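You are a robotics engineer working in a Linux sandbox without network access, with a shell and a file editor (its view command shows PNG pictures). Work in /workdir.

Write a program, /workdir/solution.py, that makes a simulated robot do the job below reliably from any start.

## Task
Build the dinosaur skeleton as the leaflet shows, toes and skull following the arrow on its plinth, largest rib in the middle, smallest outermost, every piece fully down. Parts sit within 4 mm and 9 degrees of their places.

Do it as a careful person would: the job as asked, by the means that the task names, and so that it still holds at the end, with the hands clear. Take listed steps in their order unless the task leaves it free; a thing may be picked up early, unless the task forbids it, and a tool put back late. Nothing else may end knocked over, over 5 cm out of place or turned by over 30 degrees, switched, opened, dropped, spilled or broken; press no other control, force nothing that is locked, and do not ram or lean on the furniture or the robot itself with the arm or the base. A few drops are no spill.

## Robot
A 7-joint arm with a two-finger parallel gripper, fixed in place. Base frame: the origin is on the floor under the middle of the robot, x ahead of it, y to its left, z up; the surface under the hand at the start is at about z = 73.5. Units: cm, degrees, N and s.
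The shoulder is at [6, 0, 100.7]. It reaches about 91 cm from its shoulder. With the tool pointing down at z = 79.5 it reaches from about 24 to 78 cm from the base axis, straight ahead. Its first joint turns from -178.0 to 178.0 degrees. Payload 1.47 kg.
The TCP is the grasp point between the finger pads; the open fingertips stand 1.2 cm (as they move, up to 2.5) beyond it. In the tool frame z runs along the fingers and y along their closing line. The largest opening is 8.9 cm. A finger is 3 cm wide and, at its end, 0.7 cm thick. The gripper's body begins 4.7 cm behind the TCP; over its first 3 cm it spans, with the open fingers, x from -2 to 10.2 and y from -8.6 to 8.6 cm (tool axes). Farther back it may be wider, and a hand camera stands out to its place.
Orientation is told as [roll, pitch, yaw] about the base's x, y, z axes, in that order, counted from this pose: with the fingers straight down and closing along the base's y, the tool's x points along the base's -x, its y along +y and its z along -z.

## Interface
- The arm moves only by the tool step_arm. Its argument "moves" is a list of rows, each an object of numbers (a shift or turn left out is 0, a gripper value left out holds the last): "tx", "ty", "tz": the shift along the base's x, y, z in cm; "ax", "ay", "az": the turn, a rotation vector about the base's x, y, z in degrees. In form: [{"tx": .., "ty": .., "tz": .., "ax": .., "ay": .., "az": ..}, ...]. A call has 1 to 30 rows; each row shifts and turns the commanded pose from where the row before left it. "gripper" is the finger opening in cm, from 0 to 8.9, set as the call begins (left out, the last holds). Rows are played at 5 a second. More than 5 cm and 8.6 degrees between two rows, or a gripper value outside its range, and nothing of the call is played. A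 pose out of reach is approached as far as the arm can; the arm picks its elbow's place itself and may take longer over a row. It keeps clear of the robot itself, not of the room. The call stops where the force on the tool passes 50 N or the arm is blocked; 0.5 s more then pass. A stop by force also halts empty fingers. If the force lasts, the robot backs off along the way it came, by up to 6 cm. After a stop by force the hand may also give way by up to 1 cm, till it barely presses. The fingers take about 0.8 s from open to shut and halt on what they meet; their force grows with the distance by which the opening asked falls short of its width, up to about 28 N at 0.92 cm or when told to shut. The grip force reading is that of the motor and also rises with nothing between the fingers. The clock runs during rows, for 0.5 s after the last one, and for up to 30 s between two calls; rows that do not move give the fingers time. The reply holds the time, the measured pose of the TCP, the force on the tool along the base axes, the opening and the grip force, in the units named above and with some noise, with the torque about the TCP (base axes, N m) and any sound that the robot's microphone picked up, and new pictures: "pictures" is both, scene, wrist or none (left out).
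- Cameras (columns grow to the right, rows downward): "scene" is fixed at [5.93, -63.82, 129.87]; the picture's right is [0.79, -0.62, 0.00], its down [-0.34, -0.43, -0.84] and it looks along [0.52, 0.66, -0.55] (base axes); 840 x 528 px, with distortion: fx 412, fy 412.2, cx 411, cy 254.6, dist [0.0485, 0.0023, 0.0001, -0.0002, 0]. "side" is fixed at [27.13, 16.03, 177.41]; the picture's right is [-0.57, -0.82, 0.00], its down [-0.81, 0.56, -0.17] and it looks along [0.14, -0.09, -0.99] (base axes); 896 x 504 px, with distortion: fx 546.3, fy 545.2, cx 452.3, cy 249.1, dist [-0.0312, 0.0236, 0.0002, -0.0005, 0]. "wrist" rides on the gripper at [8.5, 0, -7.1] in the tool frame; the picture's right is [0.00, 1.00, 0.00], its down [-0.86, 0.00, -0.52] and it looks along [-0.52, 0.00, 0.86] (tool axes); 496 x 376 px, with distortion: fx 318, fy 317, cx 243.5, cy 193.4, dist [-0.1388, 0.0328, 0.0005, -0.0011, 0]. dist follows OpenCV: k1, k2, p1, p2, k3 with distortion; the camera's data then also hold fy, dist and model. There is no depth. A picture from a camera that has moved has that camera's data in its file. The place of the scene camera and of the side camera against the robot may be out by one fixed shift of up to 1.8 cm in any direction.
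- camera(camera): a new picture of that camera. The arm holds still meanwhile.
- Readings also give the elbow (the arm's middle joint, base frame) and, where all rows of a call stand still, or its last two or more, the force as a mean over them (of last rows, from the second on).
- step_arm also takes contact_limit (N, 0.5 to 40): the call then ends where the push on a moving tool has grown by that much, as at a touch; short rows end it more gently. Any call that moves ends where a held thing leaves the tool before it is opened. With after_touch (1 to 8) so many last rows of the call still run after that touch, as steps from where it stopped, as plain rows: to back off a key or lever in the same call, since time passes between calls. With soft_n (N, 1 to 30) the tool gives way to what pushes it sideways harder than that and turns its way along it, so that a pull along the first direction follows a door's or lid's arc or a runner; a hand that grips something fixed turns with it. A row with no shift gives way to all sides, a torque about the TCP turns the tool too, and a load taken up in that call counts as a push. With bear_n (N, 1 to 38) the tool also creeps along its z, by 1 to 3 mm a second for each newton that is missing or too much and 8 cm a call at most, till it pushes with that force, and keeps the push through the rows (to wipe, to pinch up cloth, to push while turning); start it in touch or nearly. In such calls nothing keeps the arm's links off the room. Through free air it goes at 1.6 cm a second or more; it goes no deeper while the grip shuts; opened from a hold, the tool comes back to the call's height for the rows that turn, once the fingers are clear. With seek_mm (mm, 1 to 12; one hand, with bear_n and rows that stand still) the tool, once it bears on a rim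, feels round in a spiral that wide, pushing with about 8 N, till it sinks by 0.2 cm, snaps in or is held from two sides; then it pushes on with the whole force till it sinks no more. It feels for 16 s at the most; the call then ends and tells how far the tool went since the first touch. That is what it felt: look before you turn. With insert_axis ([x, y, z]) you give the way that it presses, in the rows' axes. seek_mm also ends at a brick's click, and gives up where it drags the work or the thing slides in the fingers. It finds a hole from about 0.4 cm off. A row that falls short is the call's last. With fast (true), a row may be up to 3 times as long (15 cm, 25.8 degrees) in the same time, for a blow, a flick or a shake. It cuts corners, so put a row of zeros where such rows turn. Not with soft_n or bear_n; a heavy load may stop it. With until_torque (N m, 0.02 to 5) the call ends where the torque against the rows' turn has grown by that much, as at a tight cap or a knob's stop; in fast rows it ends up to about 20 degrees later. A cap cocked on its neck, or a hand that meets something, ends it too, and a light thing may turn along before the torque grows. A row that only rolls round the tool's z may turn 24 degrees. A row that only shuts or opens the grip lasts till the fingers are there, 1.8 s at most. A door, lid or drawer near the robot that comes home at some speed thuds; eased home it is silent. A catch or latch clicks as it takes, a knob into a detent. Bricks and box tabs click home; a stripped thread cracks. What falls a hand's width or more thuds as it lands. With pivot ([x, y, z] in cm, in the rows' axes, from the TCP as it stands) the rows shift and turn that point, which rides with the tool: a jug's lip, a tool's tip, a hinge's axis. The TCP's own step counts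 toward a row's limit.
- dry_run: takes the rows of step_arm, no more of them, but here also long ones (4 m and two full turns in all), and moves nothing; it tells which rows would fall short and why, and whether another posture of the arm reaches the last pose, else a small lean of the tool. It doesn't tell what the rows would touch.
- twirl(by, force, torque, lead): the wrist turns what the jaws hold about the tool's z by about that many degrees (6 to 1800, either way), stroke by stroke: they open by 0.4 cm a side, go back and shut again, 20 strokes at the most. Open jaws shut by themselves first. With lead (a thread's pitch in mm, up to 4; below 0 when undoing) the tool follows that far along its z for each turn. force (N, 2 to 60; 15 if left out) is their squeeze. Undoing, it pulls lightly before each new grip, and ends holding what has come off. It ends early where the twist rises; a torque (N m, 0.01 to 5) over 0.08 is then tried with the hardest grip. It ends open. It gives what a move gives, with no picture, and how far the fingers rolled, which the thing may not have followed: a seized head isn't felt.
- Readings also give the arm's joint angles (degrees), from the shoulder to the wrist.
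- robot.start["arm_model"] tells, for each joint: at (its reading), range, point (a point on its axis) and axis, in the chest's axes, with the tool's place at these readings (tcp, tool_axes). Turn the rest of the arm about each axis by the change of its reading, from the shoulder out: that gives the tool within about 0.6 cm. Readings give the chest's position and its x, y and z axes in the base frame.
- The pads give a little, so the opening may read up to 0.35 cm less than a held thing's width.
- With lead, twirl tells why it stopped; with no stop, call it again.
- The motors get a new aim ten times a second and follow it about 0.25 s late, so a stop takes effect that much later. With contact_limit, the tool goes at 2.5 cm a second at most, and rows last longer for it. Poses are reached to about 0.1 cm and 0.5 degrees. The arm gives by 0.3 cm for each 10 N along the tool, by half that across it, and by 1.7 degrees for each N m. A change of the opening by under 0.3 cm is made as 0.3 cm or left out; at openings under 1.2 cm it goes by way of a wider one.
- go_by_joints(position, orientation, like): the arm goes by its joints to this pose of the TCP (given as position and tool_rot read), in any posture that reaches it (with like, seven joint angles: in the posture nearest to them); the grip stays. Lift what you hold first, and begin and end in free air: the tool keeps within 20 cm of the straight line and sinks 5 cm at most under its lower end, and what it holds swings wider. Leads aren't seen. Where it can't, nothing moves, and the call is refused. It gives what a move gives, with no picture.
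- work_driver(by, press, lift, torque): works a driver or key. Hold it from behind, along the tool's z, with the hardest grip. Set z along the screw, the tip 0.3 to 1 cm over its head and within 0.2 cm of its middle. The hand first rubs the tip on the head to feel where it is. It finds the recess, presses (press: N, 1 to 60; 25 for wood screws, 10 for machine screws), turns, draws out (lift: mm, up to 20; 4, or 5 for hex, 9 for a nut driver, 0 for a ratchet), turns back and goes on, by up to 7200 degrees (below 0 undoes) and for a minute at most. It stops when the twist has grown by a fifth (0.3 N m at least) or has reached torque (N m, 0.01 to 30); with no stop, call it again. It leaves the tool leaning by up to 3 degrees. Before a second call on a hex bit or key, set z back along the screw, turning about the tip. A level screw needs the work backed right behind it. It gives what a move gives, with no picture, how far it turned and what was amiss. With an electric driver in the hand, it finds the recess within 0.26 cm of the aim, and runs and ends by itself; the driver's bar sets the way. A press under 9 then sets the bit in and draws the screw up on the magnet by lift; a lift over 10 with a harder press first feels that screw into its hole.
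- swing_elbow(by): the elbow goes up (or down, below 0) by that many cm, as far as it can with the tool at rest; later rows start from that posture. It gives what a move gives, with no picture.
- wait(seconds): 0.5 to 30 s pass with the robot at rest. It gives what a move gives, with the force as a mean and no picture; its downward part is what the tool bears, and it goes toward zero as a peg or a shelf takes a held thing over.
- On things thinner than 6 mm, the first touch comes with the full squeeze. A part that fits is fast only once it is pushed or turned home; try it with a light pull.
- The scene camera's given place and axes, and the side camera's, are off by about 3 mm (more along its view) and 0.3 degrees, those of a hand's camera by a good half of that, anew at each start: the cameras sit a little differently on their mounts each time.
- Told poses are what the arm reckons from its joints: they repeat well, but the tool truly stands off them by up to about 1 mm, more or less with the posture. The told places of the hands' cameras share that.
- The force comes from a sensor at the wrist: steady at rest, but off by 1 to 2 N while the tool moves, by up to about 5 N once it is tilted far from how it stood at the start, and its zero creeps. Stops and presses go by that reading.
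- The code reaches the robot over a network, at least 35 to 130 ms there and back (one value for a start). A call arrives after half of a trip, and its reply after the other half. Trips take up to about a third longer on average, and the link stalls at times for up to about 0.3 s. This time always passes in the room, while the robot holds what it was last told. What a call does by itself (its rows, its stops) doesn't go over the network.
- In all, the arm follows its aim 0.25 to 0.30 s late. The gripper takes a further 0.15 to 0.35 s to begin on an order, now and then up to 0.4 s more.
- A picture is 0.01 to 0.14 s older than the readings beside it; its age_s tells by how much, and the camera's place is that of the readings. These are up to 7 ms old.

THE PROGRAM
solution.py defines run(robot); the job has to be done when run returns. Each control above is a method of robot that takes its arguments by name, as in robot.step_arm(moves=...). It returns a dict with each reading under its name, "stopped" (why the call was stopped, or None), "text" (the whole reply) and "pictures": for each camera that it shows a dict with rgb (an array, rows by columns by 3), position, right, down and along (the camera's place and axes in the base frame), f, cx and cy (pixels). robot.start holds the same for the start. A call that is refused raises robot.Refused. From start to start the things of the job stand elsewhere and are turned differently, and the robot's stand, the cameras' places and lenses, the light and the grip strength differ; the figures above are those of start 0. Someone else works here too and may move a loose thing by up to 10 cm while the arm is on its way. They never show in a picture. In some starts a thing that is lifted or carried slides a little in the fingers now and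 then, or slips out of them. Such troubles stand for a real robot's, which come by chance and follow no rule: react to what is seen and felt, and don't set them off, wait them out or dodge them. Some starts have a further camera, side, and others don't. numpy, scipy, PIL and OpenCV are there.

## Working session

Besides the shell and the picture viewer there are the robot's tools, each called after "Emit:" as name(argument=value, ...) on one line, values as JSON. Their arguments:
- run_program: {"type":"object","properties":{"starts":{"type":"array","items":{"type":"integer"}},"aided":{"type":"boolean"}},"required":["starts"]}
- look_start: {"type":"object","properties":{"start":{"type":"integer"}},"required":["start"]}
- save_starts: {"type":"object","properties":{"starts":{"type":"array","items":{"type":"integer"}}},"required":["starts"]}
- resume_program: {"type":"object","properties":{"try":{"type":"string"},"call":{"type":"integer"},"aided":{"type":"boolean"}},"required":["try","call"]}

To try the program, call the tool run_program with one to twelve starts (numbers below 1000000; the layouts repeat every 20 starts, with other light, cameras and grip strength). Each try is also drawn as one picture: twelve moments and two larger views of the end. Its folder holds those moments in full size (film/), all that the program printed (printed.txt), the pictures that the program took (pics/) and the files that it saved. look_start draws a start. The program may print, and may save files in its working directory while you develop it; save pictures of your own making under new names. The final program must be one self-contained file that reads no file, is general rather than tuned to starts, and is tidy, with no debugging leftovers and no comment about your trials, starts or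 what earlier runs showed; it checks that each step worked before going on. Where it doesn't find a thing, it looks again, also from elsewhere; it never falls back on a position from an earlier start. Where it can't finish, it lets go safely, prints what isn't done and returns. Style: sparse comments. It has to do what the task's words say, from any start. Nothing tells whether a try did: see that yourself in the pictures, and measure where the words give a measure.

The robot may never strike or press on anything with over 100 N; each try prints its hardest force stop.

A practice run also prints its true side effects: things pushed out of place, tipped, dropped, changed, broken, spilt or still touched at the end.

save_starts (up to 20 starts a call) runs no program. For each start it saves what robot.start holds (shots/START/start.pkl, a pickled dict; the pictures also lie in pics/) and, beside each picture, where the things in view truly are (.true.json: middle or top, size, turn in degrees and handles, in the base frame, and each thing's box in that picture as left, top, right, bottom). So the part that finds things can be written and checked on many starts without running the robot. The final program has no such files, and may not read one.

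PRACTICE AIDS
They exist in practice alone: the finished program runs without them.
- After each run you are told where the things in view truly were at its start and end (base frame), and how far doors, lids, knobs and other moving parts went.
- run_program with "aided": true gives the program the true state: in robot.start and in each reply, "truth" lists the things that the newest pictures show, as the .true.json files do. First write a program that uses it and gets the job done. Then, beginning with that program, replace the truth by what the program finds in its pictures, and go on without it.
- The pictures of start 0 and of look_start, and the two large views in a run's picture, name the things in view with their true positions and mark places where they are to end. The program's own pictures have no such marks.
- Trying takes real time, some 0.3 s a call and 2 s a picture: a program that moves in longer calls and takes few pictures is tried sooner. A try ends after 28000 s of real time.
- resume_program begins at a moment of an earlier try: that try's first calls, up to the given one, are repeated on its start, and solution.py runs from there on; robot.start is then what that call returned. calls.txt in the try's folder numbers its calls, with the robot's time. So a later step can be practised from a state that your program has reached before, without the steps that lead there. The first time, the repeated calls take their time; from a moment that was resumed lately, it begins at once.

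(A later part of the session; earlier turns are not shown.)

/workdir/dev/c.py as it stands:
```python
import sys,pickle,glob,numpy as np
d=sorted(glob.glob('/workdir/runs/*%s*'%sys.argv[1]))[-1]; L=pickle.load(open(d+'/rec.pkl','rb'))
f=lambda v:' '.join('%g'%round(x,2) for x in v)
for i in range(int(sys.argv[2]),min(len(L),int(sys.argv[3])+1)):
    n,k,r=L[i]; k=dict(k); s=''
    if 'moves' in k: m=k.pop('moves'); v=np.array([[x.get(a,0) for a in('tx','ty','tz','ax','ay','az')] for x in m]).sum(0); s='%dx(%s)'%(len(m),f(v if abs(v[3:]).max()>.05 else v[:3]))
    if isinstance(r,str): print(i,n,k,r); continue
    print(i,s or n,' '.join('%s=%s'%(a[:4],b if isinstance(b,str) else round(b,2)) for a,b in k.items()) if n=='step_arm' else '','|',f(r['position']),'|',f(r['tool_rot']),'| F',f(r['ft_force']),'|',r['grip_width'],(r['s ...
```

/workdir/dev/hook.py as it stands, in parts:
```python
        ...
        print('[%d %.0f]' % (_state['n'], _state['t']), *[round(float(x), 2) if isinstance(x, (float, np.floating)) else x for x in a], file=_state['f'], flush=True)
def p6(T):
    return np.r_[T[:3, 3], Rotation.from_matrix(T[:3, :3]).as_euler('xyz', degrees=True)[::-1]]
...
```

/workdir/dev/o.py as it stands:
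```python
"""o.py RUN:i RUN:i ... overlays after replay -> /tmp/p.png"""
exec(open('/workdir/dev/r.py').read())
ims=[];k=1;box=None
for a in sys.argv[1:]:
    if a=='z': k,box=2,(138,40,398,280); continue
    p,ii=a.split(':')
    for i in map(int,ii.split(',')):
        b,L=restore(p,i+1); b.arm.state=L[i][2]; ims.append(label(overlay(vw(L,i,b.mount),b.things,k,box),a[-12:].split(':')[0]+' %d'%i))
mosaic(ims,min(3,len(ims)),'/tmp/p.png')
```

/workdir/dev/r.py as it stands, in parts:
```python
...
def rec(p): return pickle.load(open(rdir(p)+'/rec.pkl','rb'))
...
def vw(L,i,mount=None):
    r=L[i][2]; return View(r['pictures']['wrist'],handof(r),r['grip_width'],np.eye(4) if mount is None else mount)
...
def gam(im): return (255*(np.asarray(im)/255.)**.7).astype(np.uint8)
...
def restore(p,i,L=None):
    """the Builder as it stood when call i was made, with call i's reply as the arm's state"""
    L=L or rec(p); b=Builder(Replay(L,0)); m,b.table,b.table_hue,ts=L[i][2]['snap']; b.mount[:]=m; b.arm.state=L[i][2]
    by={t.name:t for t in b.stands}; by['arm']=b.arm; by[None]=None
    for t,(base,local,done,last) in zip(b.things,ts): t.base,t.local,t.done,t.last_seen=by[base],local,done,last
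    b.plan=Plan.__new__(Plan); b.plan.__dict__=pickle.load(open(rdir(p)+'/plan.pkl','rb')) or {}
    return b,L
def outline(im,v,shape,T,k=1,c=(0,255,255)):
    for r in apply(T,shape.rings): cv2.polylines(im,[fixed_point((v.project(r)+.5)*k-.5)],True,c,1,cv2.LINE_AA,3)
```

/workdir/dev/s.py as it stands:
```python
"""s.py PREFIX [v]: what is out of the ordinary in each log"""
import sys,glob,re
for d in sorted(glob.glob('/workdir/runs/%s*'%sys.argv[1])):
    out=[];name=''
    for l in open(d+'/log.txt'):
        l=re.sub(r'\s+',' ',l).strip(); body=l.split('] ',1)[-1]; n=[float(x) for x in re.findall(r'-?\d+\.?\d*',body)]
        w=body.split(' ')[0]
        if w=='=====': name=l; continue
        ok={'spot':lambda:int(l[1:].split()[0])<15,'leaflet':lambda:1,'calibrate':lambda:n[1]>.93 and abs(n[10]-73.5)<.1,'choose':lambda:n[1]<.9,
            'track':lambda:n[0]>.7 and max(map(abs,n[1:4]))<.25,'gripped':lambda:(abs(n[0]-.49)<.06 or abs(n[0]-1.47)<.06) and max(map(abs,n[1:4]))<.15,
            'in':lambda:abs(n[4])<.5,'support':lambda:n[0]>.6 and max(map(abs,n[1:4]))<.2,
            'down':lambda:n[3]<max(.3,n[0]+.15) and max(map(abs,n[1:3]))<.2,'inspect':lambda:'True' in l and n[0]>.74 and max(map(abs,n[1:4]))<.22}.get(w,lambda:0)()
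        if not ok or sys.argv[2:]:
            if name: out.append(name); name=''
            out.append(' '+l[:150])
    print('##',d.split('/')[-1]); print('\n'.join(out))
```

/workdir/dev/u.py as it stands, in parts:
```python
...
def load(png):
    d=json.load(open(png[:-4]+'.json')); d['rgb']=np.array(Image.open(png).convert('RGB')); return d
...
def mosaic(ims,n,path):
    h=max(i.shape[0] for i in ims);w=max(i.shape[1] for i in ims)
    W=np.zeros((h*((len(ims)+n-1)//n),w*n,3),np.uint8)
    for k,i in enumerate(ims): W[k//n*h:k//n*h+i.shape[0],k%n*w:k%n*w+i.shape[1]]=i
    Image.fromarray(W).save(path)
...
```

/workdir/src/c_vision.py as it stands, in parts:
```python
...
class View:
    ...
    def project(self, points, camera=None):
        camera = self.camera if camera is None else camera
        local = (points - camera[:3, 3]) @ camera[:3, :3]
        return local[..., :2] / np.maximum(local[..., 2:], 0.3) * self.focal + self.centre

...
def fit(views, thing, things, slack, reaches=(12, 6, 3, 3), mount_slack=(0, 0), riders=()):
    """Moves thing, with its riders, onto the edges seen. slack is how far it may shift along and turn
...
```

```bash
cd /workdir && sed -i "s/^def p6(T):$/import warnings; warnings.filterwarnings('ignore', 'Gimbal')\ndef p6(T):/" dev/hook.py && sed -i "s/out.append(' '+l\[:150\])/out.append(' '+re.sub(r'-?\\\\d+\\\\.\\\\d*',lambda m:'%g'%(round(float(m[0]),2 if abs(float(m[0]))<2 else 1 if abs(float(m[0]))<88 else 0)+0),re.sub(r' \\\\d+\\\\]',']',l,count=1)).replace('[ ','[').replace(' ]',']')[:130])/" dev/s.py && python3 dev/s.py 020
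```

```text
## 020_start203
 [0] TODO {0, 9, 13}
[30 57] ===== thin leg
 [37] INJECTED 5 15 [32.9, 30.6, 85.7] 0
 [38] TROUBLE thin leg it slipped out of the fingers
 [49] locate [0.57 0.59 0.25] [32.8 30.8 74.3 83.5 -1.22 1.46]
 [57] locate [0.56 0.56 0.55] [32.9 30.6 74.2 84.4 0.48 -0.07]
 [69] travel [39 10.2 82.6 -36.4 -0.2 0] [29.5 -14.4 -12.6 151 -5 42.3 -123] 1.11
 [69] TROUBLE thin leg the arm fell short: out of reach
 [83] locate [0.66 0.66 0.32] [39.2 10.4 75.5 143 0.83 0.08]
 [91] locate [0.67 0.67 0.67] [39.1 10.4 75.4 144 0.04 0.2]
[202 416] ===== cross bar
 [213] track plinth 0.69 [0.01 0.07 -0.03 -0.08]
 [213] support 0.5 [0 0.02 0]
[298 606] ===== medium rib
 [307] INJECTED 24 24 [49, 4.4, 94] 0
 [308] TROUBLE medium rib it slipped out of the fingers
 [321] locate [0.57 0.57 0.14] [49.2 4.2 79.7 53.8 0.2 0.21]
 [329] locate [0.56 0.43 0.56] [49.1 4.2 79.7 54.4 0.17 0.89]
 [329] choose 129 1.2 after 0 grip [0 0 5.9 180 0 0] 0.5 1.2 lean 0.91
[419 853] ===== tail bone
 [428] INJECTED 9 20 [48.3, -24.8, 84] 0
 [429] TROUBLE tail bone it slipped out of the fingers
 [440] locate [0.69 0.69 0.25] [44.7 -27.5 75 30.9 66.6 -146]
 [450] locate [0.61 0.61 0.55] [41.1 -20.3 75.3 -74.9 -67.9 -105]
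 [450] choose 64 4.5 after 3.1 grip [-0.17 0 1.57 0 90 0] 0.5 1.09 lean 22.1
 [450] parking 6 [0 -76 0] [38.5 -44 74.7 180 -76 0] 0.7
 [456] gripped 1.32 [-0.03 0.02 0.01 -0.72 0.24 0.29] [0 0 1]
 [458] TROUBLE tail bone the fingers missed it
 [470] locate [0.64 0.64 0.65] [41.3 -20.4 75.6 -58.2 -71.5 -122]
 [482] locate [0.69 0.69 0.52] [48.5 -25.1 74.2 15.6 0.47 -0.55]
[503 1042] ===== skull
 [525] inspect 0.7 [0.14 0.02 0.15 -0.38 2.9 -0.65] skull True
[525 1086] ===== review
 [540] cpu 82
## 020_start208
 [0] TODO {0, 3, 5}
[28 54] ===== thin leg
 [37] INJECTED 8 15 [14, 44, 85.6] 0
 [38] TROUBLE thin leg it slipped out of the fingers
 [49] locate [0.75 0.75 0.28] [13.9 44 73.5 148 0.1 -0.12]
 [61] locate [0.74 0.74 0.74] [13.9 44 73.5 147 0 -0.12]
[126 258] ===== thick leg
 [135] INJECTED 17 18 [40.3, 39.7, 85.6] 0.49
 [136] travel [40.3 39.8 82.5 169 0.2 0] [48.8 17.7 0.4 114 0 48.6 59.6] 0.58
 [137] in hand 3 0.85 [-0.01 0.08 -3.1]
[148 306] ===== cross bar
 [159] support 0.44 [0 0 0]
[169 346] ===== cross bar
 [179] INJECTED 9 20 [54.5, 24.4, 87.9] 0
 [180] TROUBLE cross bar it slipped out of the fingers
 [191] locate [0.79 0.79 0.22] [53.6 23.1 74.5 45.7 -0.15 88]
 [201] locate [0.79 0.79 0.79] [53.6 23.1 74.6 45.8 0.65 92]
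 [201] choose 51 5.5 after 4 grip [-1.35 0.92 1.55 135 0 90] 2.1 1.42 lean 42.2
 [201] parking 4 [0 -85.9 0] [64 -0.67 78.1 90 -85.9 0] 0.66
 [207] felt 0.21
 [208] gripped 2.1 [-0.1 -0.08 -0.06 0.18 0.01 -0.15] [0 0 1]
 [211] put down -0.14 [-0.05 0 0.02 0.16 -0.13 -0.08]
 [227] locate [0.8 0.8 0.79] [63.8 -0.59 78.1 95 -85.9 -1.57]
 [237] locate [0.75 0.75 0.75] [63.8 -0.56 78.1 92 -85.7 -0.76]
 [237] choose 449 1.87 after 0.5 grip [-0.46 0 0.53 0 30 0] 0.5 0.96 lean 55.9
 [247] in hand 3.5 0.36 [0.01 0.06 -3.5]
 [247] support 0 [0 0 0]
[260 558] ===== backbone
 [272] support 0 [0 0 0]
[478 957] ===== review
 [491] cpu 61.7
## 020_start209
 [0] TODO {0, 1, 9}
[30 58] ===== thin leg
 [33] track leg rack 0.9 [-0.15 -0.31 -0.02 -0.21]
 [37] INJECTED 9 12 [35.4, 16.8, 85.5] 0
 [38] TROUBLE thin leg it slipped out of the fingers
 [51] locate [0.71 0.71 0.05] [34.4 16.1 73.7 65.7 -3.2 -90]
 [59] locate [0.77 0.77 0.77] [34.4 15.9 73.7 65.7 -1.96 -90]
 [59] choose 382 3.4 after 1.5 grip [-0.06 -0.9 6.5 -90 45 0] 2.5 1.7 lean 45
 [59] parking 5 [0 0 0] [58 6.9 73.5 -90 0 0] 0.91
 [65] felt 0.58
 [66] gripped 2.5 [0.21 0.01 0.22 -0.07 -0.4 -0.07] [0 0 1]
 [69] put down 0.06 [0.12 0 0.06 -0.08 -0.28 0.3]
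 [85] locate [0.73 0.73 0.73] [58 7 73.5 -90 0.26 0.1]
 [95] locate [0.75 0.75 0.75] [58 7 73.5 -90 0.28 0.15]
 [101] TROUBLE thin leg it slipped out of the fingers
 [114] locate [0.59 0.6 0.21] [54.5 7.2 73.7 -140 1.98 90]
 [122] locate [0.67 0.55 0.68] [54.4 7 73.7 -140 -3 90]
 [122] choose 490 3.8 after 1.8 grip [-0.16 0.92 2.5 90 45 0] 1.3 1.83 lean 45
 [122] parking 5 [0 0 0] [58 10.1 73.5 90 0 0] 0.61
 [130] felt 0.23
 [131] gripped 1.27 [-0.06 -0.05 -0.03 -0.16 0.3 -0.06] [0 0 1]
 [134] put down 0.13 [-0.02 -0.09 0.12 0.36 0.14 0]
 [148] locate [0.63 0.63 0.17] [57.5 10.3 73.7 92 -0.07 -90]
 [158] locate [0.73 0.72 0.73] [57.5 10.2 73.7 92 -0.78 -90]
 [158] choose 407 3.8 after 1.8 grip [-0.16 -0.92 2.6 90 -45 0] 1.3 1.82 lean 45
 [158] parking 5 [0 0 0] [55.1 1.04 73.5 30 0 0] 0.53
 [166] felt 0.18
 [167] gripped 1.33 [0.03 -0.02 -0.07 0.24 -0.1 -0.24] [0 0 1]
 [168] travel [55.4 0.22 78.6 120 -45.1 0] [-163 -70.2 120 74.4 -103 -95 176] 2.4
 [168] TROUBLE thin leg the arm fell short: out of reach
 [188] locate [0.64 0.64 0.22] [55.4 3.1 73.6 53 0.83 -90]
 [196] locate [0.73 0.72 0.73] [55.3 3 73.7 52.7 1.33 -90]
 [196] choose 348 4.1 after 1.8 grip [-0.54 -0.91 5.7 -105 43.1 -20.8] 2.3 2 lean 45
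 [196] parking 5 [0 0 0] [58 3.9 73.5 -90 0 0] 0.63
 [203] felt 0.31
 [204] gripped 2.3 [-0.04 -0.01 0.01 -0.14 0.3 0.36] [0 0 1]
 [205] TROUBLE thin leg it slipped out of the fingers
 [218] locate [0.55 0.55 0.55] [54.9 3.3 73.7 50.6 1.03 -90]
 [226] locate [0.71 0.71 0.7] [54.9 3.2 73.7 50.8 0.83 -90]
 [226] choose 346 4.7 after 1.8 grip [-0.16 -0.92 2.6 90 -45 0] 1.3 1.82 lean 45
 [226] parking 5 [0 0 0] [55.1 1.04 73.5 30 0 0] 0.43
 [234] felt 0.24
 [235] gripped 1.27 [0.03 -0.01 -0.07 -0.14 0.5 -0.06] [0 0 1]
 [238] put down 0.11 [-0.01 -0.03 0.1 0.12 -0.28 0.3]
 [252] locate [0.69 0.69 0.69] [55.3 1.23 73.5 32.3 -0.11 -0.34]
 [260] locate [0.77 0.78 0.78] [55.3 1.24 73.5 30.2 -0.26 0.11]
 [270] track plinth 0.27 [-0.04 -0.39 0 4.9]
 [274] spot plinth [0.6 0.94] [36.5 5 73.4 63.7 0 0]
 [275] travel [38.4 11.9 82.6 -116 0 0] [4.3 -14.3 16.2 151 5.9 42.1 -48.1] 0.91
 [276] in hand 3.5 0.78 [-0.03 0.04 -3.5]
 [280] down -0.3 [0.01 -0.09 0.97 -0.02 0.1 0.1] True
 [286] down -0.3 [0.2 -0.02 0.98 -0.02 0.1 0.1] True
 [290] down -0.3 [-0.15 -0.04 0.97 -0.02 0.1 0.1] True
 [293] in hand 0.95 0.98 [0 0.02 -1.08]
 [305] inspect 0.14 [-0.01 0.16 0.36 -0.09 -0.43 -0.89] thin leg False
 [313] inspect 0.12 [-0.1 0.13 0.27 -0.32 -0.24 -0.16] thin leg False
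 [318] pressed thin leg 0
 [327] inspect 0.08 [-0.16 0.14 0.27 -0.09 -0.94 -0.38] thin leg False
 [337] locate [0.63 0.63 0.13] [36.6 12.9 76.5 44.4 -89 19.2]
 [347] locate [0.71 0.71 0.71] [36.6 12.8 76.5 57.5 -88 6.2]
 [347] choose 148 3.1 after 0.5 grip [0.53 0 5.7 180 -30 0] 0.5 1.08 lean 58.1
 [358] down -0.3 [-0.05 -0.07 0.92 -0.11 0.25 -0.26] True
 [365] down -0.3 [0.22 -0.05 1.06 -0.16 0.05 -0.17] True
[376 845] ===== thin leg
 [385] INJECTED 10 13 [43.2, 13.4, 85.5] 0
 [386] TROUBLE thin leg it slipped out of the fingers
 [397] locate [0.77 0.77 0.09] [43.7 15.4 73.8 -6.2 2.9 -82.3]
 [407] locate [0.74 0.74 0.73] [43.7 15.3 73.7 -6.7 -0.16 -82.1]
 [407] choose 181 6.8 after 5.5 grip [-0.05 0.19 6.2 0 90 90] 2.5 1.36 lean 7.9
 [407] parking 0 [0 0 -90] [58.1 -0.62 73.7 0 0 -90] 0.59
 [416] felt 0.27
 [417] gripped 2.5 [-0.03 0.09 0.06 0 -0.13 0.04] [0 0 1]
 [420] put down 0.14 [-0.04 -0.03 0.02 -0.2 0.3 -0.07]
 [434] locate [0.78 0.78 0.78] [58.1 -0.68 73.7 0.21 0.87 -90]
 [444] locate [0.79 0.79 0.79] [58.1 -0.69 73.7 0.37 0.36 -90]
 [444] choose 607 4.2 after 2.1 grip [-0.05 -0.9 6.1 -90 45 0] 2.5 1.6 lean 45
 [444] parking 5 [0 0 0] [58 3.9 73.5 -90 0 0] 0.5
 [450] felt 0.19
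 [451] gripped 2.5 [-0.04 -0.04 -0.04 0.16 0.2 -0.04] [0 0 1]
 [452] TROUBLE thin leg it slipped out of the fingers
 [465] locate [0.76 0.76 0.27] [58.3 -0.55 73.6 1.05 -1.09 -89]
 [473] locate [0.76 0.76 0.76] [58.2 -0.62 73.7 0.96 1.04 -90]
 [473] choose 608 4.2 after 2.1 grip [0.31 -0.9 6 -75.5 43.1 20.8] 2.5 1.97 lean 45
 [473] parking 5 [0 0 0] [58 6.9 73.5 -60 0 0] 0.48
 [479] felt 0.16
 [480] gripped 2.6 [-0.05 0.01 -0.01 0.03 0 0.23] [0 0 1]
 [484] put down 0.23 [-0.07 0.11 0.15 0.19 0.14 0.09]
 [502] locate [0.67 0.67 0.67] [58.4 6.3 73.5 -60.1 0.74 -0.1]
 [510] locate [0.8 0.81 0.81] [58.4 6.2 73.5 -59.8 0.12 0.12]
 [523] down -0.3 [0.02 0 0.8 0.32 -0.1 -0.1] True
 [527] down -0.3 [0.18 -0.11 0.85 0.32 -0.2 -0.2] True
[541 1213] ===== thick leg
 [546] track leg rack 0.91 [0.33 -0.02 -0.06 0.61]
 [558] down -0.3 [-0.02 -0.09 0.34 -0.33 -0.2 -0.3] True
[566 1263] ===== thick leg
 [581] down -0.3 [-0.04 -0.02 0.82 0.41 0.3 -0.3] True
 [585] down -0.3 [0.15 -0.02 0.95 0.41 0.3 -0.2] True
[623 1368] ===== cross bar
 [639] down -0.3 [0.03 0.01 0.37 -0.04 -0.1 0.2] True
[647 1413] ===== backbone
 [658] support 0 [0 0 0]
[694 1507] ===== medium rib
 [704] TROUBLE medium rib it slipped out of the fingers
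 [717] locate [0.71 0.71 0.04] [41.9 -10.9 73.7 169 -0.84 90]
 [729] locate [0.74 0.74 0.74] [41.9 -11 73.7 169 -0.11 90]
 [729] choose 160 3.9 after 1.5 grip [0 0.57 2.6 63.4 37.8 -39.2] 6.4 2.2 lean 45
 [729] parking 5 [0 0 0] [55 -8 73.5 150 0 0] 0.57
 [735] felt 0.6
 [736] gripped 1.52 [0.19 -0.02 0.24 0.18 0.3 0.08] [0 0 1]
 [738] TROUBLE medium rib the fingers missed it
 [748] locate [0.67 0.67 0.2] [39 -12.2 73.7 139 0.72 91]
 [756] locate [0.79 0.79 0.79] [39 -12.3 73.7 -40.4 0.49 -90]
 [756] choose 188 3.4 after 1.5 grip [0 -0.92 5.7 -90 45 0] 1.4 1.68 lean 45
 [756] parking 5 [0 0 0] [55 -8 73.5 -90 0 0] 0.55
 [763] felt 0.22
 [764] gripped 1.61 [-0.1 0.03 0.02 -0.16 0.3 -0.16] [0 0 1]
 [767] put down 0.2 [0.09 -0.05 0.16 -0.18 -0.28 -0.1]
 [785] locate [0.73 0.73 0.73] [54.9 -8 73.5 90 0.08 0]
 [797] locate [0.78 0.78 0.78] [54.9 -7.9 73.5 90 -0.3 -0.36]
[818 1800] ===== medium rib
 [823] track rib rack 0.65 [0.15 0.25 0.05 0.28]
 [827] INJECTED 20 23 [34.4, -3.4, 95] 0
 [828] TROUBLE medium rib it slipped out of the fingers
 [841] locate [0.62 0.62 0.01] [37.4 -1.8 75.7 121 0.16 -90]
 [851] locate [0.7 0.7 0.7] [37.3 -1.88 75.7 -59.4 0.3 90]
 [851] choose 6 8.4 after 4.8 grip [1.71 0.92 4.8 125 -30 125] 0.9 2.7 lean 45
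 [851] parking 1 [0 0 90] [52.9 -4.4 73.7 30 0 90] 0.68
 [859] felt 0.14
 [860] gripped 0.96 [0.04 -0.07 -0.14 -0.28 0 -0.28] [0.68 -0.18 0.71]
 [864] put down 0.05 [0.04 0 -0.05 0.22 0.01 -0.08]
 [876] locate [0.68 0.68 0.68] [53 -4.1 73.7 -150 0.44 -91]
 [886] locate [0.69 0.69 0.69] [52.9 -4.2 73.7 -150 0.02 -90]
 [886] choose 379 3.4 after 1.81 grip [0 -0.51 0.84 -90 45 0] 6.8 1.45 lean 45
 [886] parking 5 [0 0 0] [61 -11 73.5 -90 0 0] 0.67
 [893] felt 0
 [894] gripped 6.8 [-0.14 0.02 0.05 -0.05 0.2 -0.05] [0 0 1]
 [897] put down 0.01 [-0.14 0.01 -0.12 -0.03 0.07 -0.2]
 [911] locate [0.68 0.68 0.68] [61 -10.7 73.5 90 -0.32 0.03]
 [923] locate [0.71 0.71 0.71] [61 -10.7 73.5 90 -0.14 -0.31]
 [932] in hand 1.85 0.97 [0 -0.09 -1.86]
[1059 2346] ===== review
 [1074] cpu 261
## 020_start210
 [0] TODO {1, 4, 5}
 [28] calibrate 7 0.98 [0.1 0.1 -0.11 -0.11 -0.26 -0.13] [39.4 38.1 73.4 -85.2 0 0]
[28 52] ===== thin leg
 [33] track leg rack 0.96 [-0.39 -0.12 0.04 0.14]
[50 102] ===== thin leg
 [59] INJECTED 16 25 [29.6, 38.9, 85.6] 0
 [60] TROUBLE thin leg it slipped out of the fingers
 [75] locate [0.68 0.68 0.24] [29.6 38.8 73.4 -140 -0.29 0]
 [85] locate [0.68 0.68 0.68] [29.6 38.8 73.4 -142 -0.07 0.3]
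 [106] inspect 0.74 [-0.01 -0.02 0.02 -0.88 0.4 0.03] thin leg True
[152 318] ===== cross bar
 [161] INJECTED 16 18 [39.1, 32.3, 90] 0
 [162] TROUBLE cross bar it slipped out of the fingers
 [177] locate [0.54 0.54 0.15] [47.5 33.8 77.5 9.2 29.2 -179]
 [187] locate [0.68 0.68 0.68] [47.5 33.7 77.4 -174 -30.5 179]
 [187] choose 86 5.1 after 4 grip [-2.5 0 1.71 0 -45 180] 0.5 1.13 lean 14.5
 [187] parking 4 [0 -85.9 0] [55.7 38.9 78 -60 -85.9 0] 0.57
 [197] put down 0.05 [0.08 -0.05 0.03 0 -0.35 0]
 [211] locate [0.68 0.68 0.68] [55.7 38.7 78 115 86.3 -5.7]
 [221] locate [0.72 0.72 0.72] [55.7 38.7 78 118 85.6 -1.66]
 [221] choose 239 1.89 after 0.51 grip [0.46 0 0.53 180 30 0] 0.5 0.96 lean 55.9
 [231] in hand 3.5 0.4 [-0.01 0.03 -3.5]
 [231] support 0.6 [0.02 -0.04 0]
 [231] support 0 [0 0 0]
[244 536] ===== cross bar
 [253] INJECTED 10 25 [61.5, 26.2, 85.5] 0
 [254] TROUBLE cross bar it slipped out of the fingers
 [269] locate [0.62 0.62 0.19] [61 26.2 73.9 32.1 -6 0.88]
 [277] locate [0.68 0.68 0.68] [60.9 26.2 73.9 -148 7.2 -0.4]
[295 650] ===== backbone
 [306] support 0 [0 0 0]
[501 1049] ===== review
 [518] cpu 74
## 020_start211
 [0] TODO {10, 3, 5}
[30 56] ===== thin leg
 [35] track leg rack 0.93 [-0.3 -0.03 0 0.14]
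[55 107] ===== thin leg
 [69] down -0.3 [0.09 0.01 0.93 0.26 0 0] True
 [73] down -0.3 [0.2 -0.01 1.05 0.26 0.1 0] True
[87 163] ===== thick leg
 [103] down -0.3 [0.11 0.08 0.97 0.04 0 0] True
 [110] down -0.3 [0.17 -0.01 0.95 0.04 0.1 0] True
[122 223] ===== thick leg
 [122] choose 12 0.94 after 0.54 grip [0 0 4.9 180 -12 0] 0.5 0.4 lean 12
 [131] INJECTED 18 26 [35.4, 2.6, 88] 0
 [132] TROUBLE thick leg it slipped out of the fingers
 [143] locate [0.69 0.69 0.07] [35.7 3.2 73.7 1.7 1.79 -83.8]
 [153] locate [0.61 0.6 0.61] [35.7 3.1 73.7 1.37 -0.4 -84.3]
 [153] choose 481 4 after 2.4 grip [-0.97 -0.85 5.5 -117 37.8 -39.2] 4 1.48 lean 39.9
 [153] Traceback (most recent call last):
 File "solution.py", line 1570, in run
 try: _run(r)
 ~~~~^^^
 File "solution.py", line 1537, in run
 _run0(robot)
 ~~~~~^^^^^^^
 File "solution.py", line 1504, in run
 builder.build()
 ~~~~~~~~~~~~~^^
 File "solution.py", line 1494, in build
 self.fit_piece(piece)
 ~~~~~~~~~~~~~~^^^^^^^
 File "solution.py", line 1464, in fit_piece
 self.move(piece)
 ~~~~~~~~~^^^^^^^
 File "solution.py", line 1415, in move
 grip, turn, place = self.choose(piece)
 ~~~~~~~~~~~^^^^^^^
 File "solution.py", line 1175, in choose
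 return grip, None, self.parking(piece, grip)
 ~~~~~~~~~~~~^^^^^^^^^^^^^
 File "solution.py", line 1193, in parking
 spare = sample(space, apply(places, piece.shape.rim)[..., :2] + Plan.HALF).min(1)
 ~~~~~~^^^^^^^^^^^^^^^^^^^^^^^^^^^^^^^^^^^^^^^^^^^^^^^^^^^^^^^^^^^^
 File "solution.py", line 317, in sample
 grid = np.float32(pixels).reshape(len(pixels), -1, 2)
 ValueError: cannot reshape array of size 0 into shape (0,newaxis,2)
 
 [153] cpu 19.9
## 020_start212
 [0] TODO {0, 9, 12}
[30 57] ===== thin leg
 [37] INJECTED 9 18 [15, 44.9, 85.7] 0
 [38] TROUBLE thin leg it slipped out of the fingers
 [49] locate [0.7 0.69 0.25] [15.3 44.7 74.5 60.3 -87.8 49.7]
 [57] locate [0.79 0.79 0.79] [15.3 44.7 74.5 135 -87.9 -25.2]
 [57] choose 123 3 after 0.5 grip [0.53 0 5.7 180 -30 0] 0.5 1.08 lean 58.1
 [72] down -0.3 [-0.05 0.02 1.15 0.04 0.05 -0.09] True
 [76] down -0.3 [0.11 0 1.26 0.04 0.15 -0.09] True
[89 183] ===== thin leg
 [110] down -0.3 [0.04 0.04 0.91 0.06 0.1 -0.1] True
 [115] down -0.3 [0.16 0.02 1.01 0.06 0.1 -0.1] True
[126 244] ===== thick leg
 [143] down -0.3 [0.09 -0.01 0.87 0.03 -0.1 -0.1] True
 [148] down -0.3 [0.27 0.05 0.93 0.03 -0.1 -0.1] True
[160 302] ===== thick leg
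 [176] down -0.3 [0.01 0.02 0.77 -0.34 -0.3 0.1] True
 [180] down -0.3 [0.19 0 0.88 -0.34 -0.3 0.1] True
[191 357] ===== cross bar
 [203] support 0.42 [0 0 0]
[217 405] ===== cross bar
 [233] down -0.3 [0.06 -0.06 0.45 -0.2 0 0] True
[241 450] ===== backbone
 [252] support 0 [0 0 0]
[316 589] ===== medium rib
 [325] INJECTED 13 21 [38.5, 18.7, 91] 0
 [326] TROUBLE medium rib it slipped out of the fingers
 [337] locate [0.74 0.74 0.04] [39.3 17.1 74.3 -84.2 -6.1 94]
 [349] locate [0.73 0.73 0.73] [39.2 17.1 74.2 -84.9 -6.7 94]
 [349] choose 264 4.1 after 1.5 grip [0 0.51 0.97 -90 -45 0] 6.8 1.44 lean 49.5
 [349] parking 5 [0 0 0] [64 1 73.4 -150 0 0] 0.84
 [357] felt 0
 [358] gripped 6.8 [0.02 -0.18 0.08 -0.32 0.08 -0.28] [0 0 1]
 [362] put down -0.04 [0.02 0.11 -0.03 0.43 0.07 0.02]
 [378] locate [0.78 0.78 0.77] [64.2 0.75 73.4 30.3 -0.32 0.46]
 [390] locate [0.78 0.78 0.78] [64.2 0.74 73.4 -149 0 -0.11]
 [397] gripped 0.53 [0.04 0 -0.16 0.09 0 0] [0 0 1]
[439 862] ===== small rib
 [455] down 0.8 [0 -0.04 1.24 -0.25 0.2 -0.1] True
[469 912] ===== tail bone
 [478] INJECTED 14 21 [37.4, 17.4, 86.3] 0
 [479] TROUBLE tail bone it slipped out of the fingers
 [492] locate [0.65 0.66 -0.01] [39.5 11.8 75 106 83.6 57.5]
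 [500] spot plinth [0.6 0.54 0 0] [30 34.8 73.4 53.5 0 0]
 [500] locate [0.71 0.71 0.6] [37.5 17.4 73.4 106 0.32 0.45]
[545 1068] ===== skull
 [572] inspect 0.01 [0 0.03 0.48 0.19 -0.13 -0.1] skull False
 [580] inspect 0.04 [-0.02 0.06 0.31 0.88 -0.51 -0.13] skull False
 [589] pressed skull 0
 [596] inspect 0.13 [-0.01 -0.08 -0.05 -1.7 0 0.05] skull False
 [610] locate [0.62 0.62 0.27] [31.9 61.5 74.1 -3.6 0.68 91]
 [620] locate [0.76 0.76 0.76] [32 61.5 74.1 -4.7 0.13 90]
 [620] choose 493 7.1 after 6 grip [0.85 -0.43 1.3 -180 0 90] 2.6 1.14 lean 0
 [620] parking 1 [0 0 90] [30.8 59.3 74.2 -30 0 90] 0.82
 [625] felt 0
 [626] gripped 2.6 [-0.02 -0.1 -0.23 0.26 -0.1 0] [0 0 1]
 [629] put down 0.07 [0.03 0 0.04 0.1 -0.1 0]
 [641] locate [0.85 0.84 0.84] [30.9 59.3 74.1 -29.9 0.42 90]
 [651] locate [0.78 0.77 0.78] [30.9 59.3 74.1 -29.9 0.23 90]
 [651] choose 561 4.6 after 2.5 grip [1.01 0.52 0.83 -90 -45 0] 5 1.94 lean 45
 [651] parking 2 [0 0 0] [31.4 54.3 73.4 120 0 0] 0.87
 [658] felt 0
 [659] gripped 0 [0.17 0.04 -0.11 -0.1 0 0.1] [0 0 1]
 [661] TROUBLE skull the fingers missed it
 [675] locate [0.91 0.9 0.3] [33.1 62.2 74.1 -38.9 -0.11 91]
 [687] locate [0.84 0.85 0.84] [33.1 62.2 74.1 -38.7 -0.68 91]
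 [687] choose 517 5.4 after 2.5 grip [1.01 0.52 0.83 -90 -45 0] 5 1.94 lean 45
 [687] parking 2 [0 0 0] [31.4 54.3 73.4 120 0 0] 0.91
 [694] felt 0
 [695] gripped 0 [0.09 -0.23 -0.06 0.18 0.2 0.32] [0 0 1]
 [697] TROUBLE skull the fingers missed it
 [709] locate [0.75 0.75 0.24] [35 63.8 74.1 -26.8 1.36 89]
 [721] locate [0.72 0.72 0.72] [35 63.8 74.1 -26.5 -0.18 90]
 [721] choose 225 7.8 after 6.6 grip [-0.25 -0.43 1.3 0 0 -90] 2.6 1.2 lean 0
 [721] parking 1 [0 0 90] [30.8 59.3 74.2 -30 0 90] 0.79
 [728] felt 1.06
 [729] TROUBLE skull the fingers met something
 [739] locate [0.71 0.71 0.71] [35 63.9 74.2 -27.5 -0.96 92]
 [751] locate [0.72 0.72 0.72] [35 63.8 74.1 -26.7 0.41 89]
 [751] choose 225 7.8 after 6.6 grip [2.2 0.13 1.3 22 0 -90] 2.6 1.21 lean 22
 [751] parking 1 [0 0 90] [30.8 59.3 74.2 -30 0 90] 0.79
 [760] felt 1.04
 [761] TROUBLE skull the fingers met something
 [775] locate [0.73 0.73 0.73] [35 63.8 74.2 -26.9 0.38 91]
 [785] locate [0.73 0.73 0.73] [35 63.8 74.1 -26.7 0.24 90]
 [785] choose 226 7.8 after 6.6 grip [1.07 -0.06 0.7 -123 -63.6 35.6] 4.9 1.22 lean 22
 [785] parking 1 [0 0 90] [30.8 59.3 74.2 -30 0 90] 0.79
 [793] felt 0
 [794] gripped 4.8 [0.06 0.04 -0.21 -0.37 -0.1 0.05] [0 0 1]
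 [797] put down 0.06 [-0.07 0.02 -0.02 0.15 0.03 -0.14]
 [811] locate [0.84 0.84 0.84] [30.8 59.4 74.1 -28.6 0.46 91]
 [821] locate [0.79 0.78 0.78] [30.7 59.4 74.2 -28.2 0.45 90]
 [821] choose 556 7.8 after 6.6 grip [0.76 -0.64 1.87 180 -75 90] 4.9 1.25 lean 0
 [821] parking 1 [0 0 90] [30.8 59.3 74.2 -30 0 90] 0.74
 [828] felt 0
 [829] gripped 4.8 [0.01 -0.05 -0.2 0 0 0] [0 0 1]
 [832] put down 0.18 [0.03 0 0.05 0 0.3 0]
 [846] locate [0.77 0.77 0.77] [30.9 59.2 74.2 -30.6 -0.17 90]
 [856] locate [0.78 0.77 0.77] [30.8 59.2 74 -29.3 -0.82 88]
 [856] choose 559 5.2 after 2.5 grip [1.01 0.52 0.83 -90 -45 0] 5 1.94 lean 45
 [856] parking 2 [0 0 0] [31.4 54.3 73.4 120 0 0] 0.86
 [863] felt 0
 [864] gripped 2.5 [0.01 -0.02 -0.01 0.02 0.2 -0.32] [0 0 1]
 [866] TROUBLE skull the fingers missed it
 [882] locate [0.85 0.85 0.26] [34 62.1 74.1 -49.5 0.79 91]
 [892] locate [0.82 0.82 0.82] [34 62.1 74.1 -48.9 -0.41 90]
 [892] choose 534 5.8 after 2.5 grip [1.01 0.52 0.83 -90 -45 0] 5 1.94 lean 45
 [892] parking 2 [0 0 0] [31.4 54.3 73.4 120 0 0] 0.93
 [899] felt 0
 [900] gripped 4.9 [0.13 -0.06 -0.1 0.11 0.2 -0.01] [0 0 1]
 [901] TROUBLE skull it slipped out of the fingers
 [914] locate [0.84 0.84 0.67] [35.5 62.5 74.2 -40.1 -0.15 92]
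 [926] locate [0.8 0.8 0.8] [35.5 62.5 74.1 -39.2 -0.24 89]
 [926] choose 401 6.3 after 2.5 grip [1.01 0.52 0.83 -90 -45 0] 5 1.94 lean 45
 [926] parking 2 [0 0 0] [31.4 54.3 73.4 120 0 0] 0.92
 [933] felt 0
 [934] gripped 0 [0.15 0.04 -0.14 0.18 -0.1 0.22] [0 0 1]
 [936] TROUBLE skull the fingers missed it
 [952] locate [0.58 0.58 0.26] [34.3 68.4 74.9 57.7 -57.2 168]
 [962] locate [0.16 0.38 0.32] [37.4 68 73.7 150 -83.1 -50.8]
 [977] locate [0.67 0.67 -0.02] [35.5 69 75.7 58.9 -56.8 60.5]
 [987] locate [0.53 0.54 0.48] [37.6 64.3 74 -44.6 0.26 86.1]
 [987] choose 38 6.6 after 2.5 grip [1.01 0.52 0.83 -90 -45 0] 5 1.94 lean 45
 [987] parking 2 [0 0 0] [31.4 54.3 73.4 120 0 0] 0.96
 [992] felt 0
 [993] gripped 4.9 [0.2 -0.05 -0.07 -0.08 0 0.08] [0 0 1]
 [994] TROUBLE skull it slipped out of the fingers
[1013 2145] ===== skull
 [1024] locate [0.55 0.51 0.49] [35.7 68.9 74.9 61.8 -49 32.4]
 [1032] locate [0.51 0.58 0.44] [50.3 82.8 75.3 -39.7 2.1 -115]
 [1032] TROUBLE skull it is out of reach
 [1043] locate [0.52 0.52 0.38] [36.9 67.9 78.1 -161 68.3 112]
 [1053] locate [0.61 0.63 0.42] [35.5 67.5 74.9 46.5 -60 -177]
 [1053] TROUBLE skull it is out of reach
 [1066] locate [0.64 0.62 0.49] [35.3 71.1 75.8 -114 37.4 -147]
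 [1074] locate [0.2 0.12 0.47] [35 70 76.4 -119 51.3 -161]
 [1085] locate [0.48 0.48 -0.41] [38.8 62.2 76 174 38.6 -163]
 [1093] locate [0.54 0.56 0.37] [44.9 54.5 87.3 125 27.3 38.1]
 [1093] choose 458 6.8 after 2.5 grip [1.01 0.52 0.83 -90 -45 0] 5 1.94 lean 28.1
 [1093] parking 2 [0 0 0] [31.4 54.3 73.4 120 0 0] 0.79
 [1098] felt 0
 [1099] gripped 0 [-0.04 0.07 -0.27 -0.04 0.08 -0.34] [0 0 1]
 [1101] TROUBLE skull the fingers missed it
 [1113] locate [0.36 0.33 0.25] [38.6 43.6 74.2 -54.2 28.6 146]
 [1126] locate [0.51 0.51 0.07] [73.2 38.7 90 -48.2 -1.55 -116]
 [1136] locate [0.65 0.65 0.24] [92 42.5 83.4 159 -15 -62.6]
 [1136] TROUBLE skull it is out of reach
 [1145] locate [0.8 0.81 0.31] [107 55 73.9 140 -5.2 -44.9]
 [1145] TROUBLE skull there is nowhere to look from
[1158 2484] ===== skull
 [1173] locate [0.69 0.69 0.54] [107 53.2 74.6 149 -6 -61]
 [1173] TROUBLE skull there is nowhere to look from
[1173 2516] ===== review
 [1187] cpu 307
```

```bash
cd /workdir && cat > dev/st.py <<'E'
import sys,glob,re,collections,numpy as np
np.set_printoptions(precision=2,suppress=True,linewidth=200)
R=collections.defaultdict(list)
for d in sorted(sum([glob.glob('/workdir/runs/%s*'%a) for a in sys.argv[1:]],[])):
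    for blk in open(d+'/log.txt').read().split('===== ')[1:]:
        name=blk.split('\n')[0]
        if 'TROUBLE' in blk or 'INJ' in blk or name=='review' or 'locate' in blk: continue
        g=lambda w:[[float(x) for x in re.findall(r'-?\d+\.?\d*',l.split(w)[1])] for l in blk.split('\n') if w in l]
        if g(' down ') and g('inspect'): R[name].append(g(' down ')[-1][1:4]+[len(g(' down '))>1]+g('in hand')[0][1:2]+g('in hand')[0][3:5]+g('inspect')[0][1:4])
print('last down xyz, hops, inhand score y z, inspect xyz')
for k,v in R.items(): print('%-11s'%k,len(v),np.mean(v,0),'\n%14s'%'',np.std(v,0))
E
python3 dev/st.py 018 019 020; sed -n '/===== skull/,/inspect/p' runs/020_start212/log.txt | head -12 | cut -c1-110; python3 dev/c.py 020_start203 69 70; python3 dev/c.py 020_start209 159 162
```

```text
last down xyz, hops, inhand score y z, inspect xyz
thin leg    19 [-0.04 -0.   -0.06  0.42  0.98  0.02 -0.05  0.   -0.01  0.01] 
               [0.05 0.04 0.13 0.49 0.05 0.03 0.14 0.03 0.02 0.03]
thick leg   24 [-0.04 -0.01 -0.05  0.33  0.99  0.01 -0.07 -0.   -0.    0.01] 
               [0.06 0.03 0.15 0.47 0.03 0.04 0.13 0.03 0.02 0.05]
cross bar   21 [ 0.03 -0.01  0.1   0.    0.99 -0.02  0.04 -0.01  0.01 -0.01] 
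               [0.04 0.05 0.18 0.   0.02 0.05 0.18 0.03 0.02 0.03]
backbone    12 [-0.03  0.01  0.06  0.08  0.83  0.    0.06  0.   -0.   -0.02] 
               [0.08 0.05 0.06 0.28 0.36 0.03 0.04 0.04 0.03 0.06]
large rib   12 [ 0.01 -0.    0.52  0.    1.   -0.01  0.06 -0.01 -0.03 -0.03] 
               [0.03 0.04 0.26 0.   0.01 0.05 0.23 0.03 0.05 0.03]
medium rib  20 [ 0.01 -0.02  0.47  0.    1.   -0.02 -0.01 -0.02 -0.01 -0.01] 
               [0.04 0.04 0.21 0.   0.   0.05 0.2  0.03 0.04 0.03]
small rib   23 [ 0.01 -0.01  0.59  0.04  1.   -0.    0.13 -0.   -0.01 -0.01] 
               [0.04 0.04 0.18 0.2  0.01 0.05 0.15 0.03 0.04 0.04]
tail bone   22 [ 0.   -0.01  0.51  0.    0.26  0.   -0.01 -0.   -0.01 -0.02] 
               [0.04 0.03 0.12 0.   0.41 0.02 0.17 0.06 0.03 0.04]
skull       11 [-0.01 -0.    0.46  0.    0.33  0.   -0.07  0.07 -0.    0.16] 
               [0.03 0.03 0.06 0.   0.26 0.01 0.44 0.06 0.05 0.09]
[545 1068] ===== skull
[545 1068]   choose 12 0.11 after 0.0 grip [  0.6   0.   -0.5 180.    0.    0. ] 1.5 0.0 lean 4.0
[550 1080]   track rib rack 0.89 [ 0.   -0.06  0.02  0.03]
[553 1086]   gripped 1.47 [ 0.01 -0.02  0.02 -0.09  0.1   0.29] [0. 0. 1.]
[556 1092]   track plinth 0.99 [-0.01 -0.05 -0.   -0.01]
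[556 1092]   in hand 0.0 0.0 [ 0.  0. -0.]
[556 1092]   support 1.0 [ 0.02 -0.03 -0.  ]
[564 1103]   down 0.45 [ 0.07 -0.01  0.56  0.12 -0.1  -0.1 ] False
[572 1116]   track plinth 0.98 [-0.07  0.04 -0.   -0.02]
[572 1116]   inspect 0.01 [-0.    0.03  0.48  0.19 -0.13 -0.1 ] skull False
[1013 2145] ===== skull
[1024 2171]   locate [0.55 0.51 0.49] [ 35.74  68.88  74.9   61.82 -48.98  32.4 ]
69 8x(1.13 1.58 -0.09 -0.28 -0.04 0)  | 39.43 10.25 86.12 | 0.6 -0.7 -36.4 | F -0.1 -1.7 18.3 | 0.52  
70 30x(0 0 -5.99) cont=3 | 39.39 10.24 85.85 | 0.4 -0.8 -36.4 | F -0.1 0 1 | 0.48 stopped in r 
159 5x(0 0 0) grip=2.8 | 54.16 6.46 81.86 | 27.2 -24.6 19.8 | F 0.2 2.2 1.4 | 2.76  
160 11x(0 0 21.64)  | 54.1 6.36 103.41 | 27.2 -24.6 19.7 | F 0.6 2.2 1 | 2.76  
161 go_by_joints  | 53.16 9.91 103.28 | 0 45.1 -178.4 | F 2.2 1.6 1.4 | 2.76  
162 9x(-0 -0.01 -17.03 -0 0.1 -0.04)  | 53.17 9.9 86.24 | -0.1 44.9 -178.7 | F 2.4 1.2 1.5 | 2.76  
```

```bash
cd /workdir && cat > /tmp/a.py <<'E'
exec(open('/workdir/dev/r.py').read())
for run in ['020_start212','019_start205']:
    L=rec(run)
    T=[x[2]['truth'] for x in L[:14] if x[2].get('truth')]
    print({(t['name'][:8],round(t['centre'][0])):t.get('tilt') for tt in T for t in tt}.values())
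    b,_=restore(run,45,L); b0,_=restore(run,33,L)
    ids=[i for i in range(42) if L[i][1].get('pictures')]
    for p in b.pieces[1:4]:
        vs=[vw(L,i,b.mount) for i in ids]
        T0=p.pose; s=fit(vs,p,b.things,[0.1,0.1,0.01,2,2,2],(6,4,3)); print(p.name,round(s,2),p6(inv(T0)@p.pose).round(2))
L=rec('020_start212')
for i in (553,556,568,572):
  for j in range(i,i+2):
    for t in L[j][2].get('truth') or []:
        if t['name']=='skull': print(j,{k:v for k,v in t.items() if k in('centre','tilt','yaw')},L[j][2]['position'])
E
python3 /tmp/a.py; python3 dev/c.py 020_start212 556 567; python3 dev/o.py 020_start212:556 019_start206:397 020_start208:247
```

```text
dict_values([0, 0, 0, 0, 0, 0, 0, 0, 0, 0, 0, 0, 0, 0, 0, 4])
thin leg 0.84 [ 0.03  0.1   0.   -1.71 -0.    0.37]
thick leg 0.9 [-0.02  0.04 -0.   -0.63 -0.19 -0.18]
thick leg 0.93 [-0.1   0.1  -0.   -0.24 -0.32  0.46]
dict_values([0, 0, 0, 0, 0, 0, 0, 0, 0, 0, 0, 0, 0, 0, 0, 4])
thin leg 0.94 [-0.05 -0.03 -0.   -0.47  0.38 -0.43]
thick leg 0.97 [-0.04 -0.   -0.    0.34  0.18 -0.46]
thick leg 0.86 [-0.08 -0.04 -0.    0.06  0.24 -0.53]
553 {'centre': [64.8, 19.8, 77.1], 'yaw': -42.0, 'tilt': 3} [65.11, 19.53, 77.61]
554 {'centre': [64.8, 19.8, 77.1], 'yaw': -42.0, 'tilt': 3} [65.11, 19.53, 77.62]
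556 {'centre': [38.6, 43.0, 96.6], 'yaw': -126.0, 'tilt': 1} [38.24, 42.58, 97.1]
557 {'centre': [38.9, 46.5, 96.6], 'yaw': -126.0, 'tilt': 1} [38.5, 46.12, 97.06]
568 {'centre': [32.9, 60.1, 74.2], 'yaw': 176.0, 'tilt': 90} [38.59, 43.77, 102.69]
569 {'centre': [32.9, 60.1, 74.2], 'yaw': 176.0, 'tilt': 90} [38.58, 43.77, 103.71]
572 {'centre': [32.9, 60.1, 74.2], 'yaw': 176.0, 'tilt': 90} [40.24, 44.5, 102.72]
573 {'centre': [32.9, 60.1, 74.2], 'yaw': 176.0, 'tilt': 90} [39.97, 44.39, 102.8]
556 1x(0 0 0) pict=wrist | 38.24 42.58 97.1 | 0 -0.1 -126.3 | F -0.1 0 -0.6 | 1.47  
557 4x(0.23 3.55 0.03 0.16 -0.12 -0.12)  | 38.5 46.12 97.06 | -0.4 0.2 -126.3 | F 0 0.2 -0.7 | 1.47  
558 5x(-0.03 0.01 -1.63 -0.32 -0.26 -0.12) cont=3 | 38.41 46.16 95.37 | 0.1 0.1 -126.3 | F -0.1 0.2 -0.8 | 1.47  
559 1x(0.06 -0.02 0.06)  | 38.52 46.07 95.49 | 0.1 0.2 -126.3 | F -0.2 0.2 -0.8 | 1.47  
560 1x(-0.05 0.06 -0.06)  | 38.39 46.15 95.41 | 0.1 0.1 -126.3 | F -0.1 0 -0.7 | 1.47  
561 1x(0.08 -0.01 0.02)  | 38.47 46.22 95.4 | 0.1 0.1 -126.3 | F -0.1 0.1 -0.6 | 1.47  
562 1x(0 -0.08 0.03)  | 38.57 46.14 95.5 | 0.1 0.2 -126.3 | F -0.1 0.1 -0.6 | 1.47  
563 10x(0 0 -1.82) cont=3 | 38.55 46.14 93.89 | 0.1 0.1 -126.3 | F 0.2 0.5 0.5 | 1.47 stopped in r 
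564 2x(0 0 -0.21) cont=3 | 38.52 46.18 93.79 | 0.1 0.2 -126.3 | F 0.7 1.2 1.8 | 1.47  
565 5x(0 0 0) grip=2.27 | 38.51 46.12 93.68 | 0.1 0.2 -126.3 | F -0.2 0.1 -0.4 | 2.31  
566 5x(0 0 4.68)  | 38.5 46.08 98.44 | 0.1 0.2 -126.3 | F -0.3 -0.1 -0.8 | 2.31  
567 11x(0.06 -2.31 4.3 8.88 20.85 -57.87)  | 38.61 43.76 102.7 | -14.3 -14.5 176.3 | F -0.4 0.4 -0.3 | 2.31  
```

View /tmp/p.png

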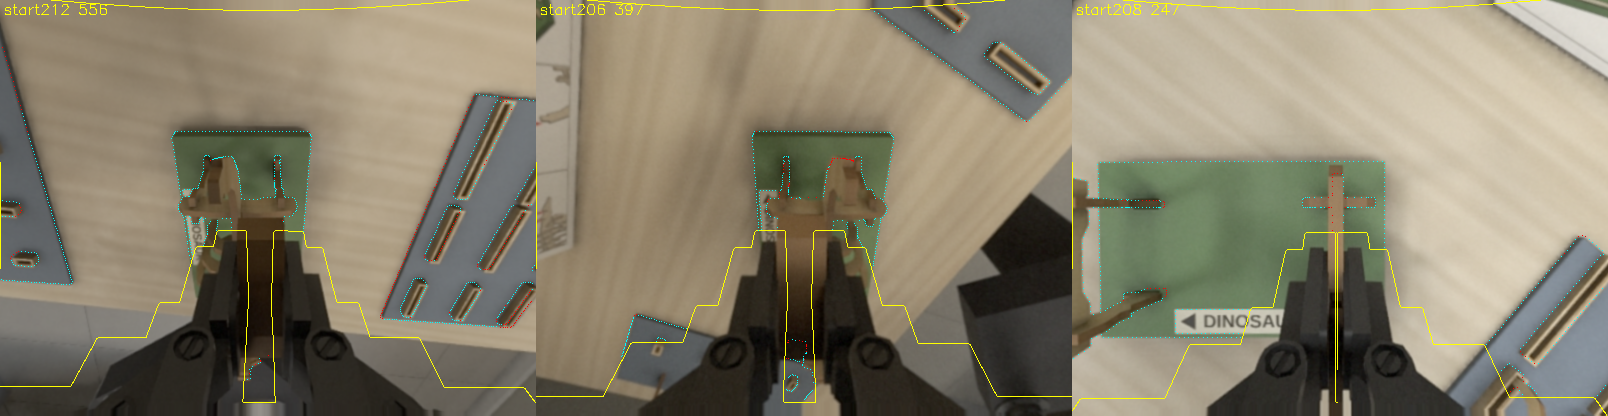

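```bash
cd /workdir && cat > /tmp/a.py <<'E'
import glob,pickle,re,numpy as np
for d in sorted(glob.glob('/workdir/runs/01[89]*')+glob.glob('/workdir/runs/020*')):
    L=pickle.load(open(d+'/rec.pkl','rb')); o=d[-3:]
    for blk in open(d+'/log.txt').read().split('===== ')[1:]:
        name=blk.split('\n')[0]
        if name not in('skull','tail bone'): continue
        for l in blk.split('\n'):
            if '  down ' in l:
                i=int(l[1:].split()[0]); j=i
                while 'contact_limit' in L[j][1] and abs(sum(m.get('tx',0) for m in L[j][1]['moves']))<1e-3: j-=1
                F=lambda k:np.array(L[k][2]['ft_force'])
                e=F(i)-(F(j)+F(i+1)+F(i+2))/3
                o+=' | %s n%d %.1f %.1f'%(name[0],i-j,np.hypot(*e[:2]),e[2])+('S' if L[j+1][2]['stopped'] else '')
    print(o)
E
python3 /tmp/a.py; python3 dev/c.py 019_start207 380 385; python3 - <<'E'
exec(open('/workdir/dev/r.py').read())
L=rec('020_start212'); ims=[]
for i in (645,647,649,651,685,687):
    if not L[i][1].get('pictures'): continue
    b,_=restore('020_start212',652 if i<660 else 688,L); v=vw(L,i,b.mount); p=b.pieces[-1]; c=v.project(p.middle).astype(int)
    im=cv2.resize(gam(v.rgb),None,fx=3,fy=3,interpolation=cv2.INTER_CUBIC); im0=im.copy(); outline(im,v,p.shape,p.pose,3)
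    ims.append(cv2.addWeighted(im,.35,im0,.65,0)[3*c[1]-170:3*c[1]+170,3*c[0]-200:3*c[0]+200])
mosaic(ims,3,'/tmp/p.png')
E
```

```text
202 | t n1 0.1 -0.3 | t n1 0.2 0.0 | s n1 0.3 1.0
200 | t n1 0.2 -0.4 | t n1 0.1 -0.3 | s n1 0.4 0.0
201 | t n1 0.2 0.8 | t n1 0.3 0.1 | s n1 0.1 0.2
204 | t n1 0.1 0.3 | t n1 0.5 -0.7 | s n1 0.2 -0.0
205 | t n1 0.2 -0.2 | t n1 0.3 0.4 | s n1 0.1 0.0
206 | t n1 0.4 -0.5 | t n1 0.1 -0.8 | s n1 0.2 0.0
207 | t n1 0.1 0.0 | t n1 0.1 -0.0 | s n1 0.1 0.0
203 | t n1 0.3 0.1 | t n1 0.1 0.1 | s n1 0.1 -0.0
208 | t n1 0.5 0.3 | t n1 0.5 -0.5 | s n1 0.1 -0.2
209 | t n1 0.2 -0.2 | t n1 0.2 0.3 | s n1 0.4 0.1
210 | t n1 0.1 0.6 | t n1 0.4 -0.3 | s n1 0.1 0.1
211
212 | t n1 0.1 0.4 | t n1 0.4 0.3 | s n2 1.5 2.4S
380 4x(2.61 1.61 0.11 1.03 -1 -0.04)  | 46.6 54.07 97.21 | -0.4 0.2 -145.6 | F 0 0.2 -0.4 | 1.49  
381 5x(0.05 0.15 -1.68 -1.19 1.03 -0.04) cont=3 | 46.71 54.33 95.53 | 0.1 -1.1 -145.6 | F 0.1 0.4 0 | 1.49  
382 1x(-0.07 -0.11 0)  | 46.61 54.24 95.53 | 0.1 -1.1 -145.6 | F 0 0.5 -0.1 | 1.49  
383 9x(0 0 -1.75) cont=3 | 46.61 54.23 93.93 | 0.1 -1 -145.6 | F 0 0.4 -0.1 | 1.49  
384 5x(0 0 0) grip=2.29 | 46.63 54.2 93.86 | -0.2 -1.4 -145.6 | F -0.1 0.4 -0.2 | 2.31  
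385 5x(0 0 4.63)  | 46.66 54.14 98.41 | -0.2 -1.4 -145.6 | F 0.1 0.6 -0.1 | 2.31  
```

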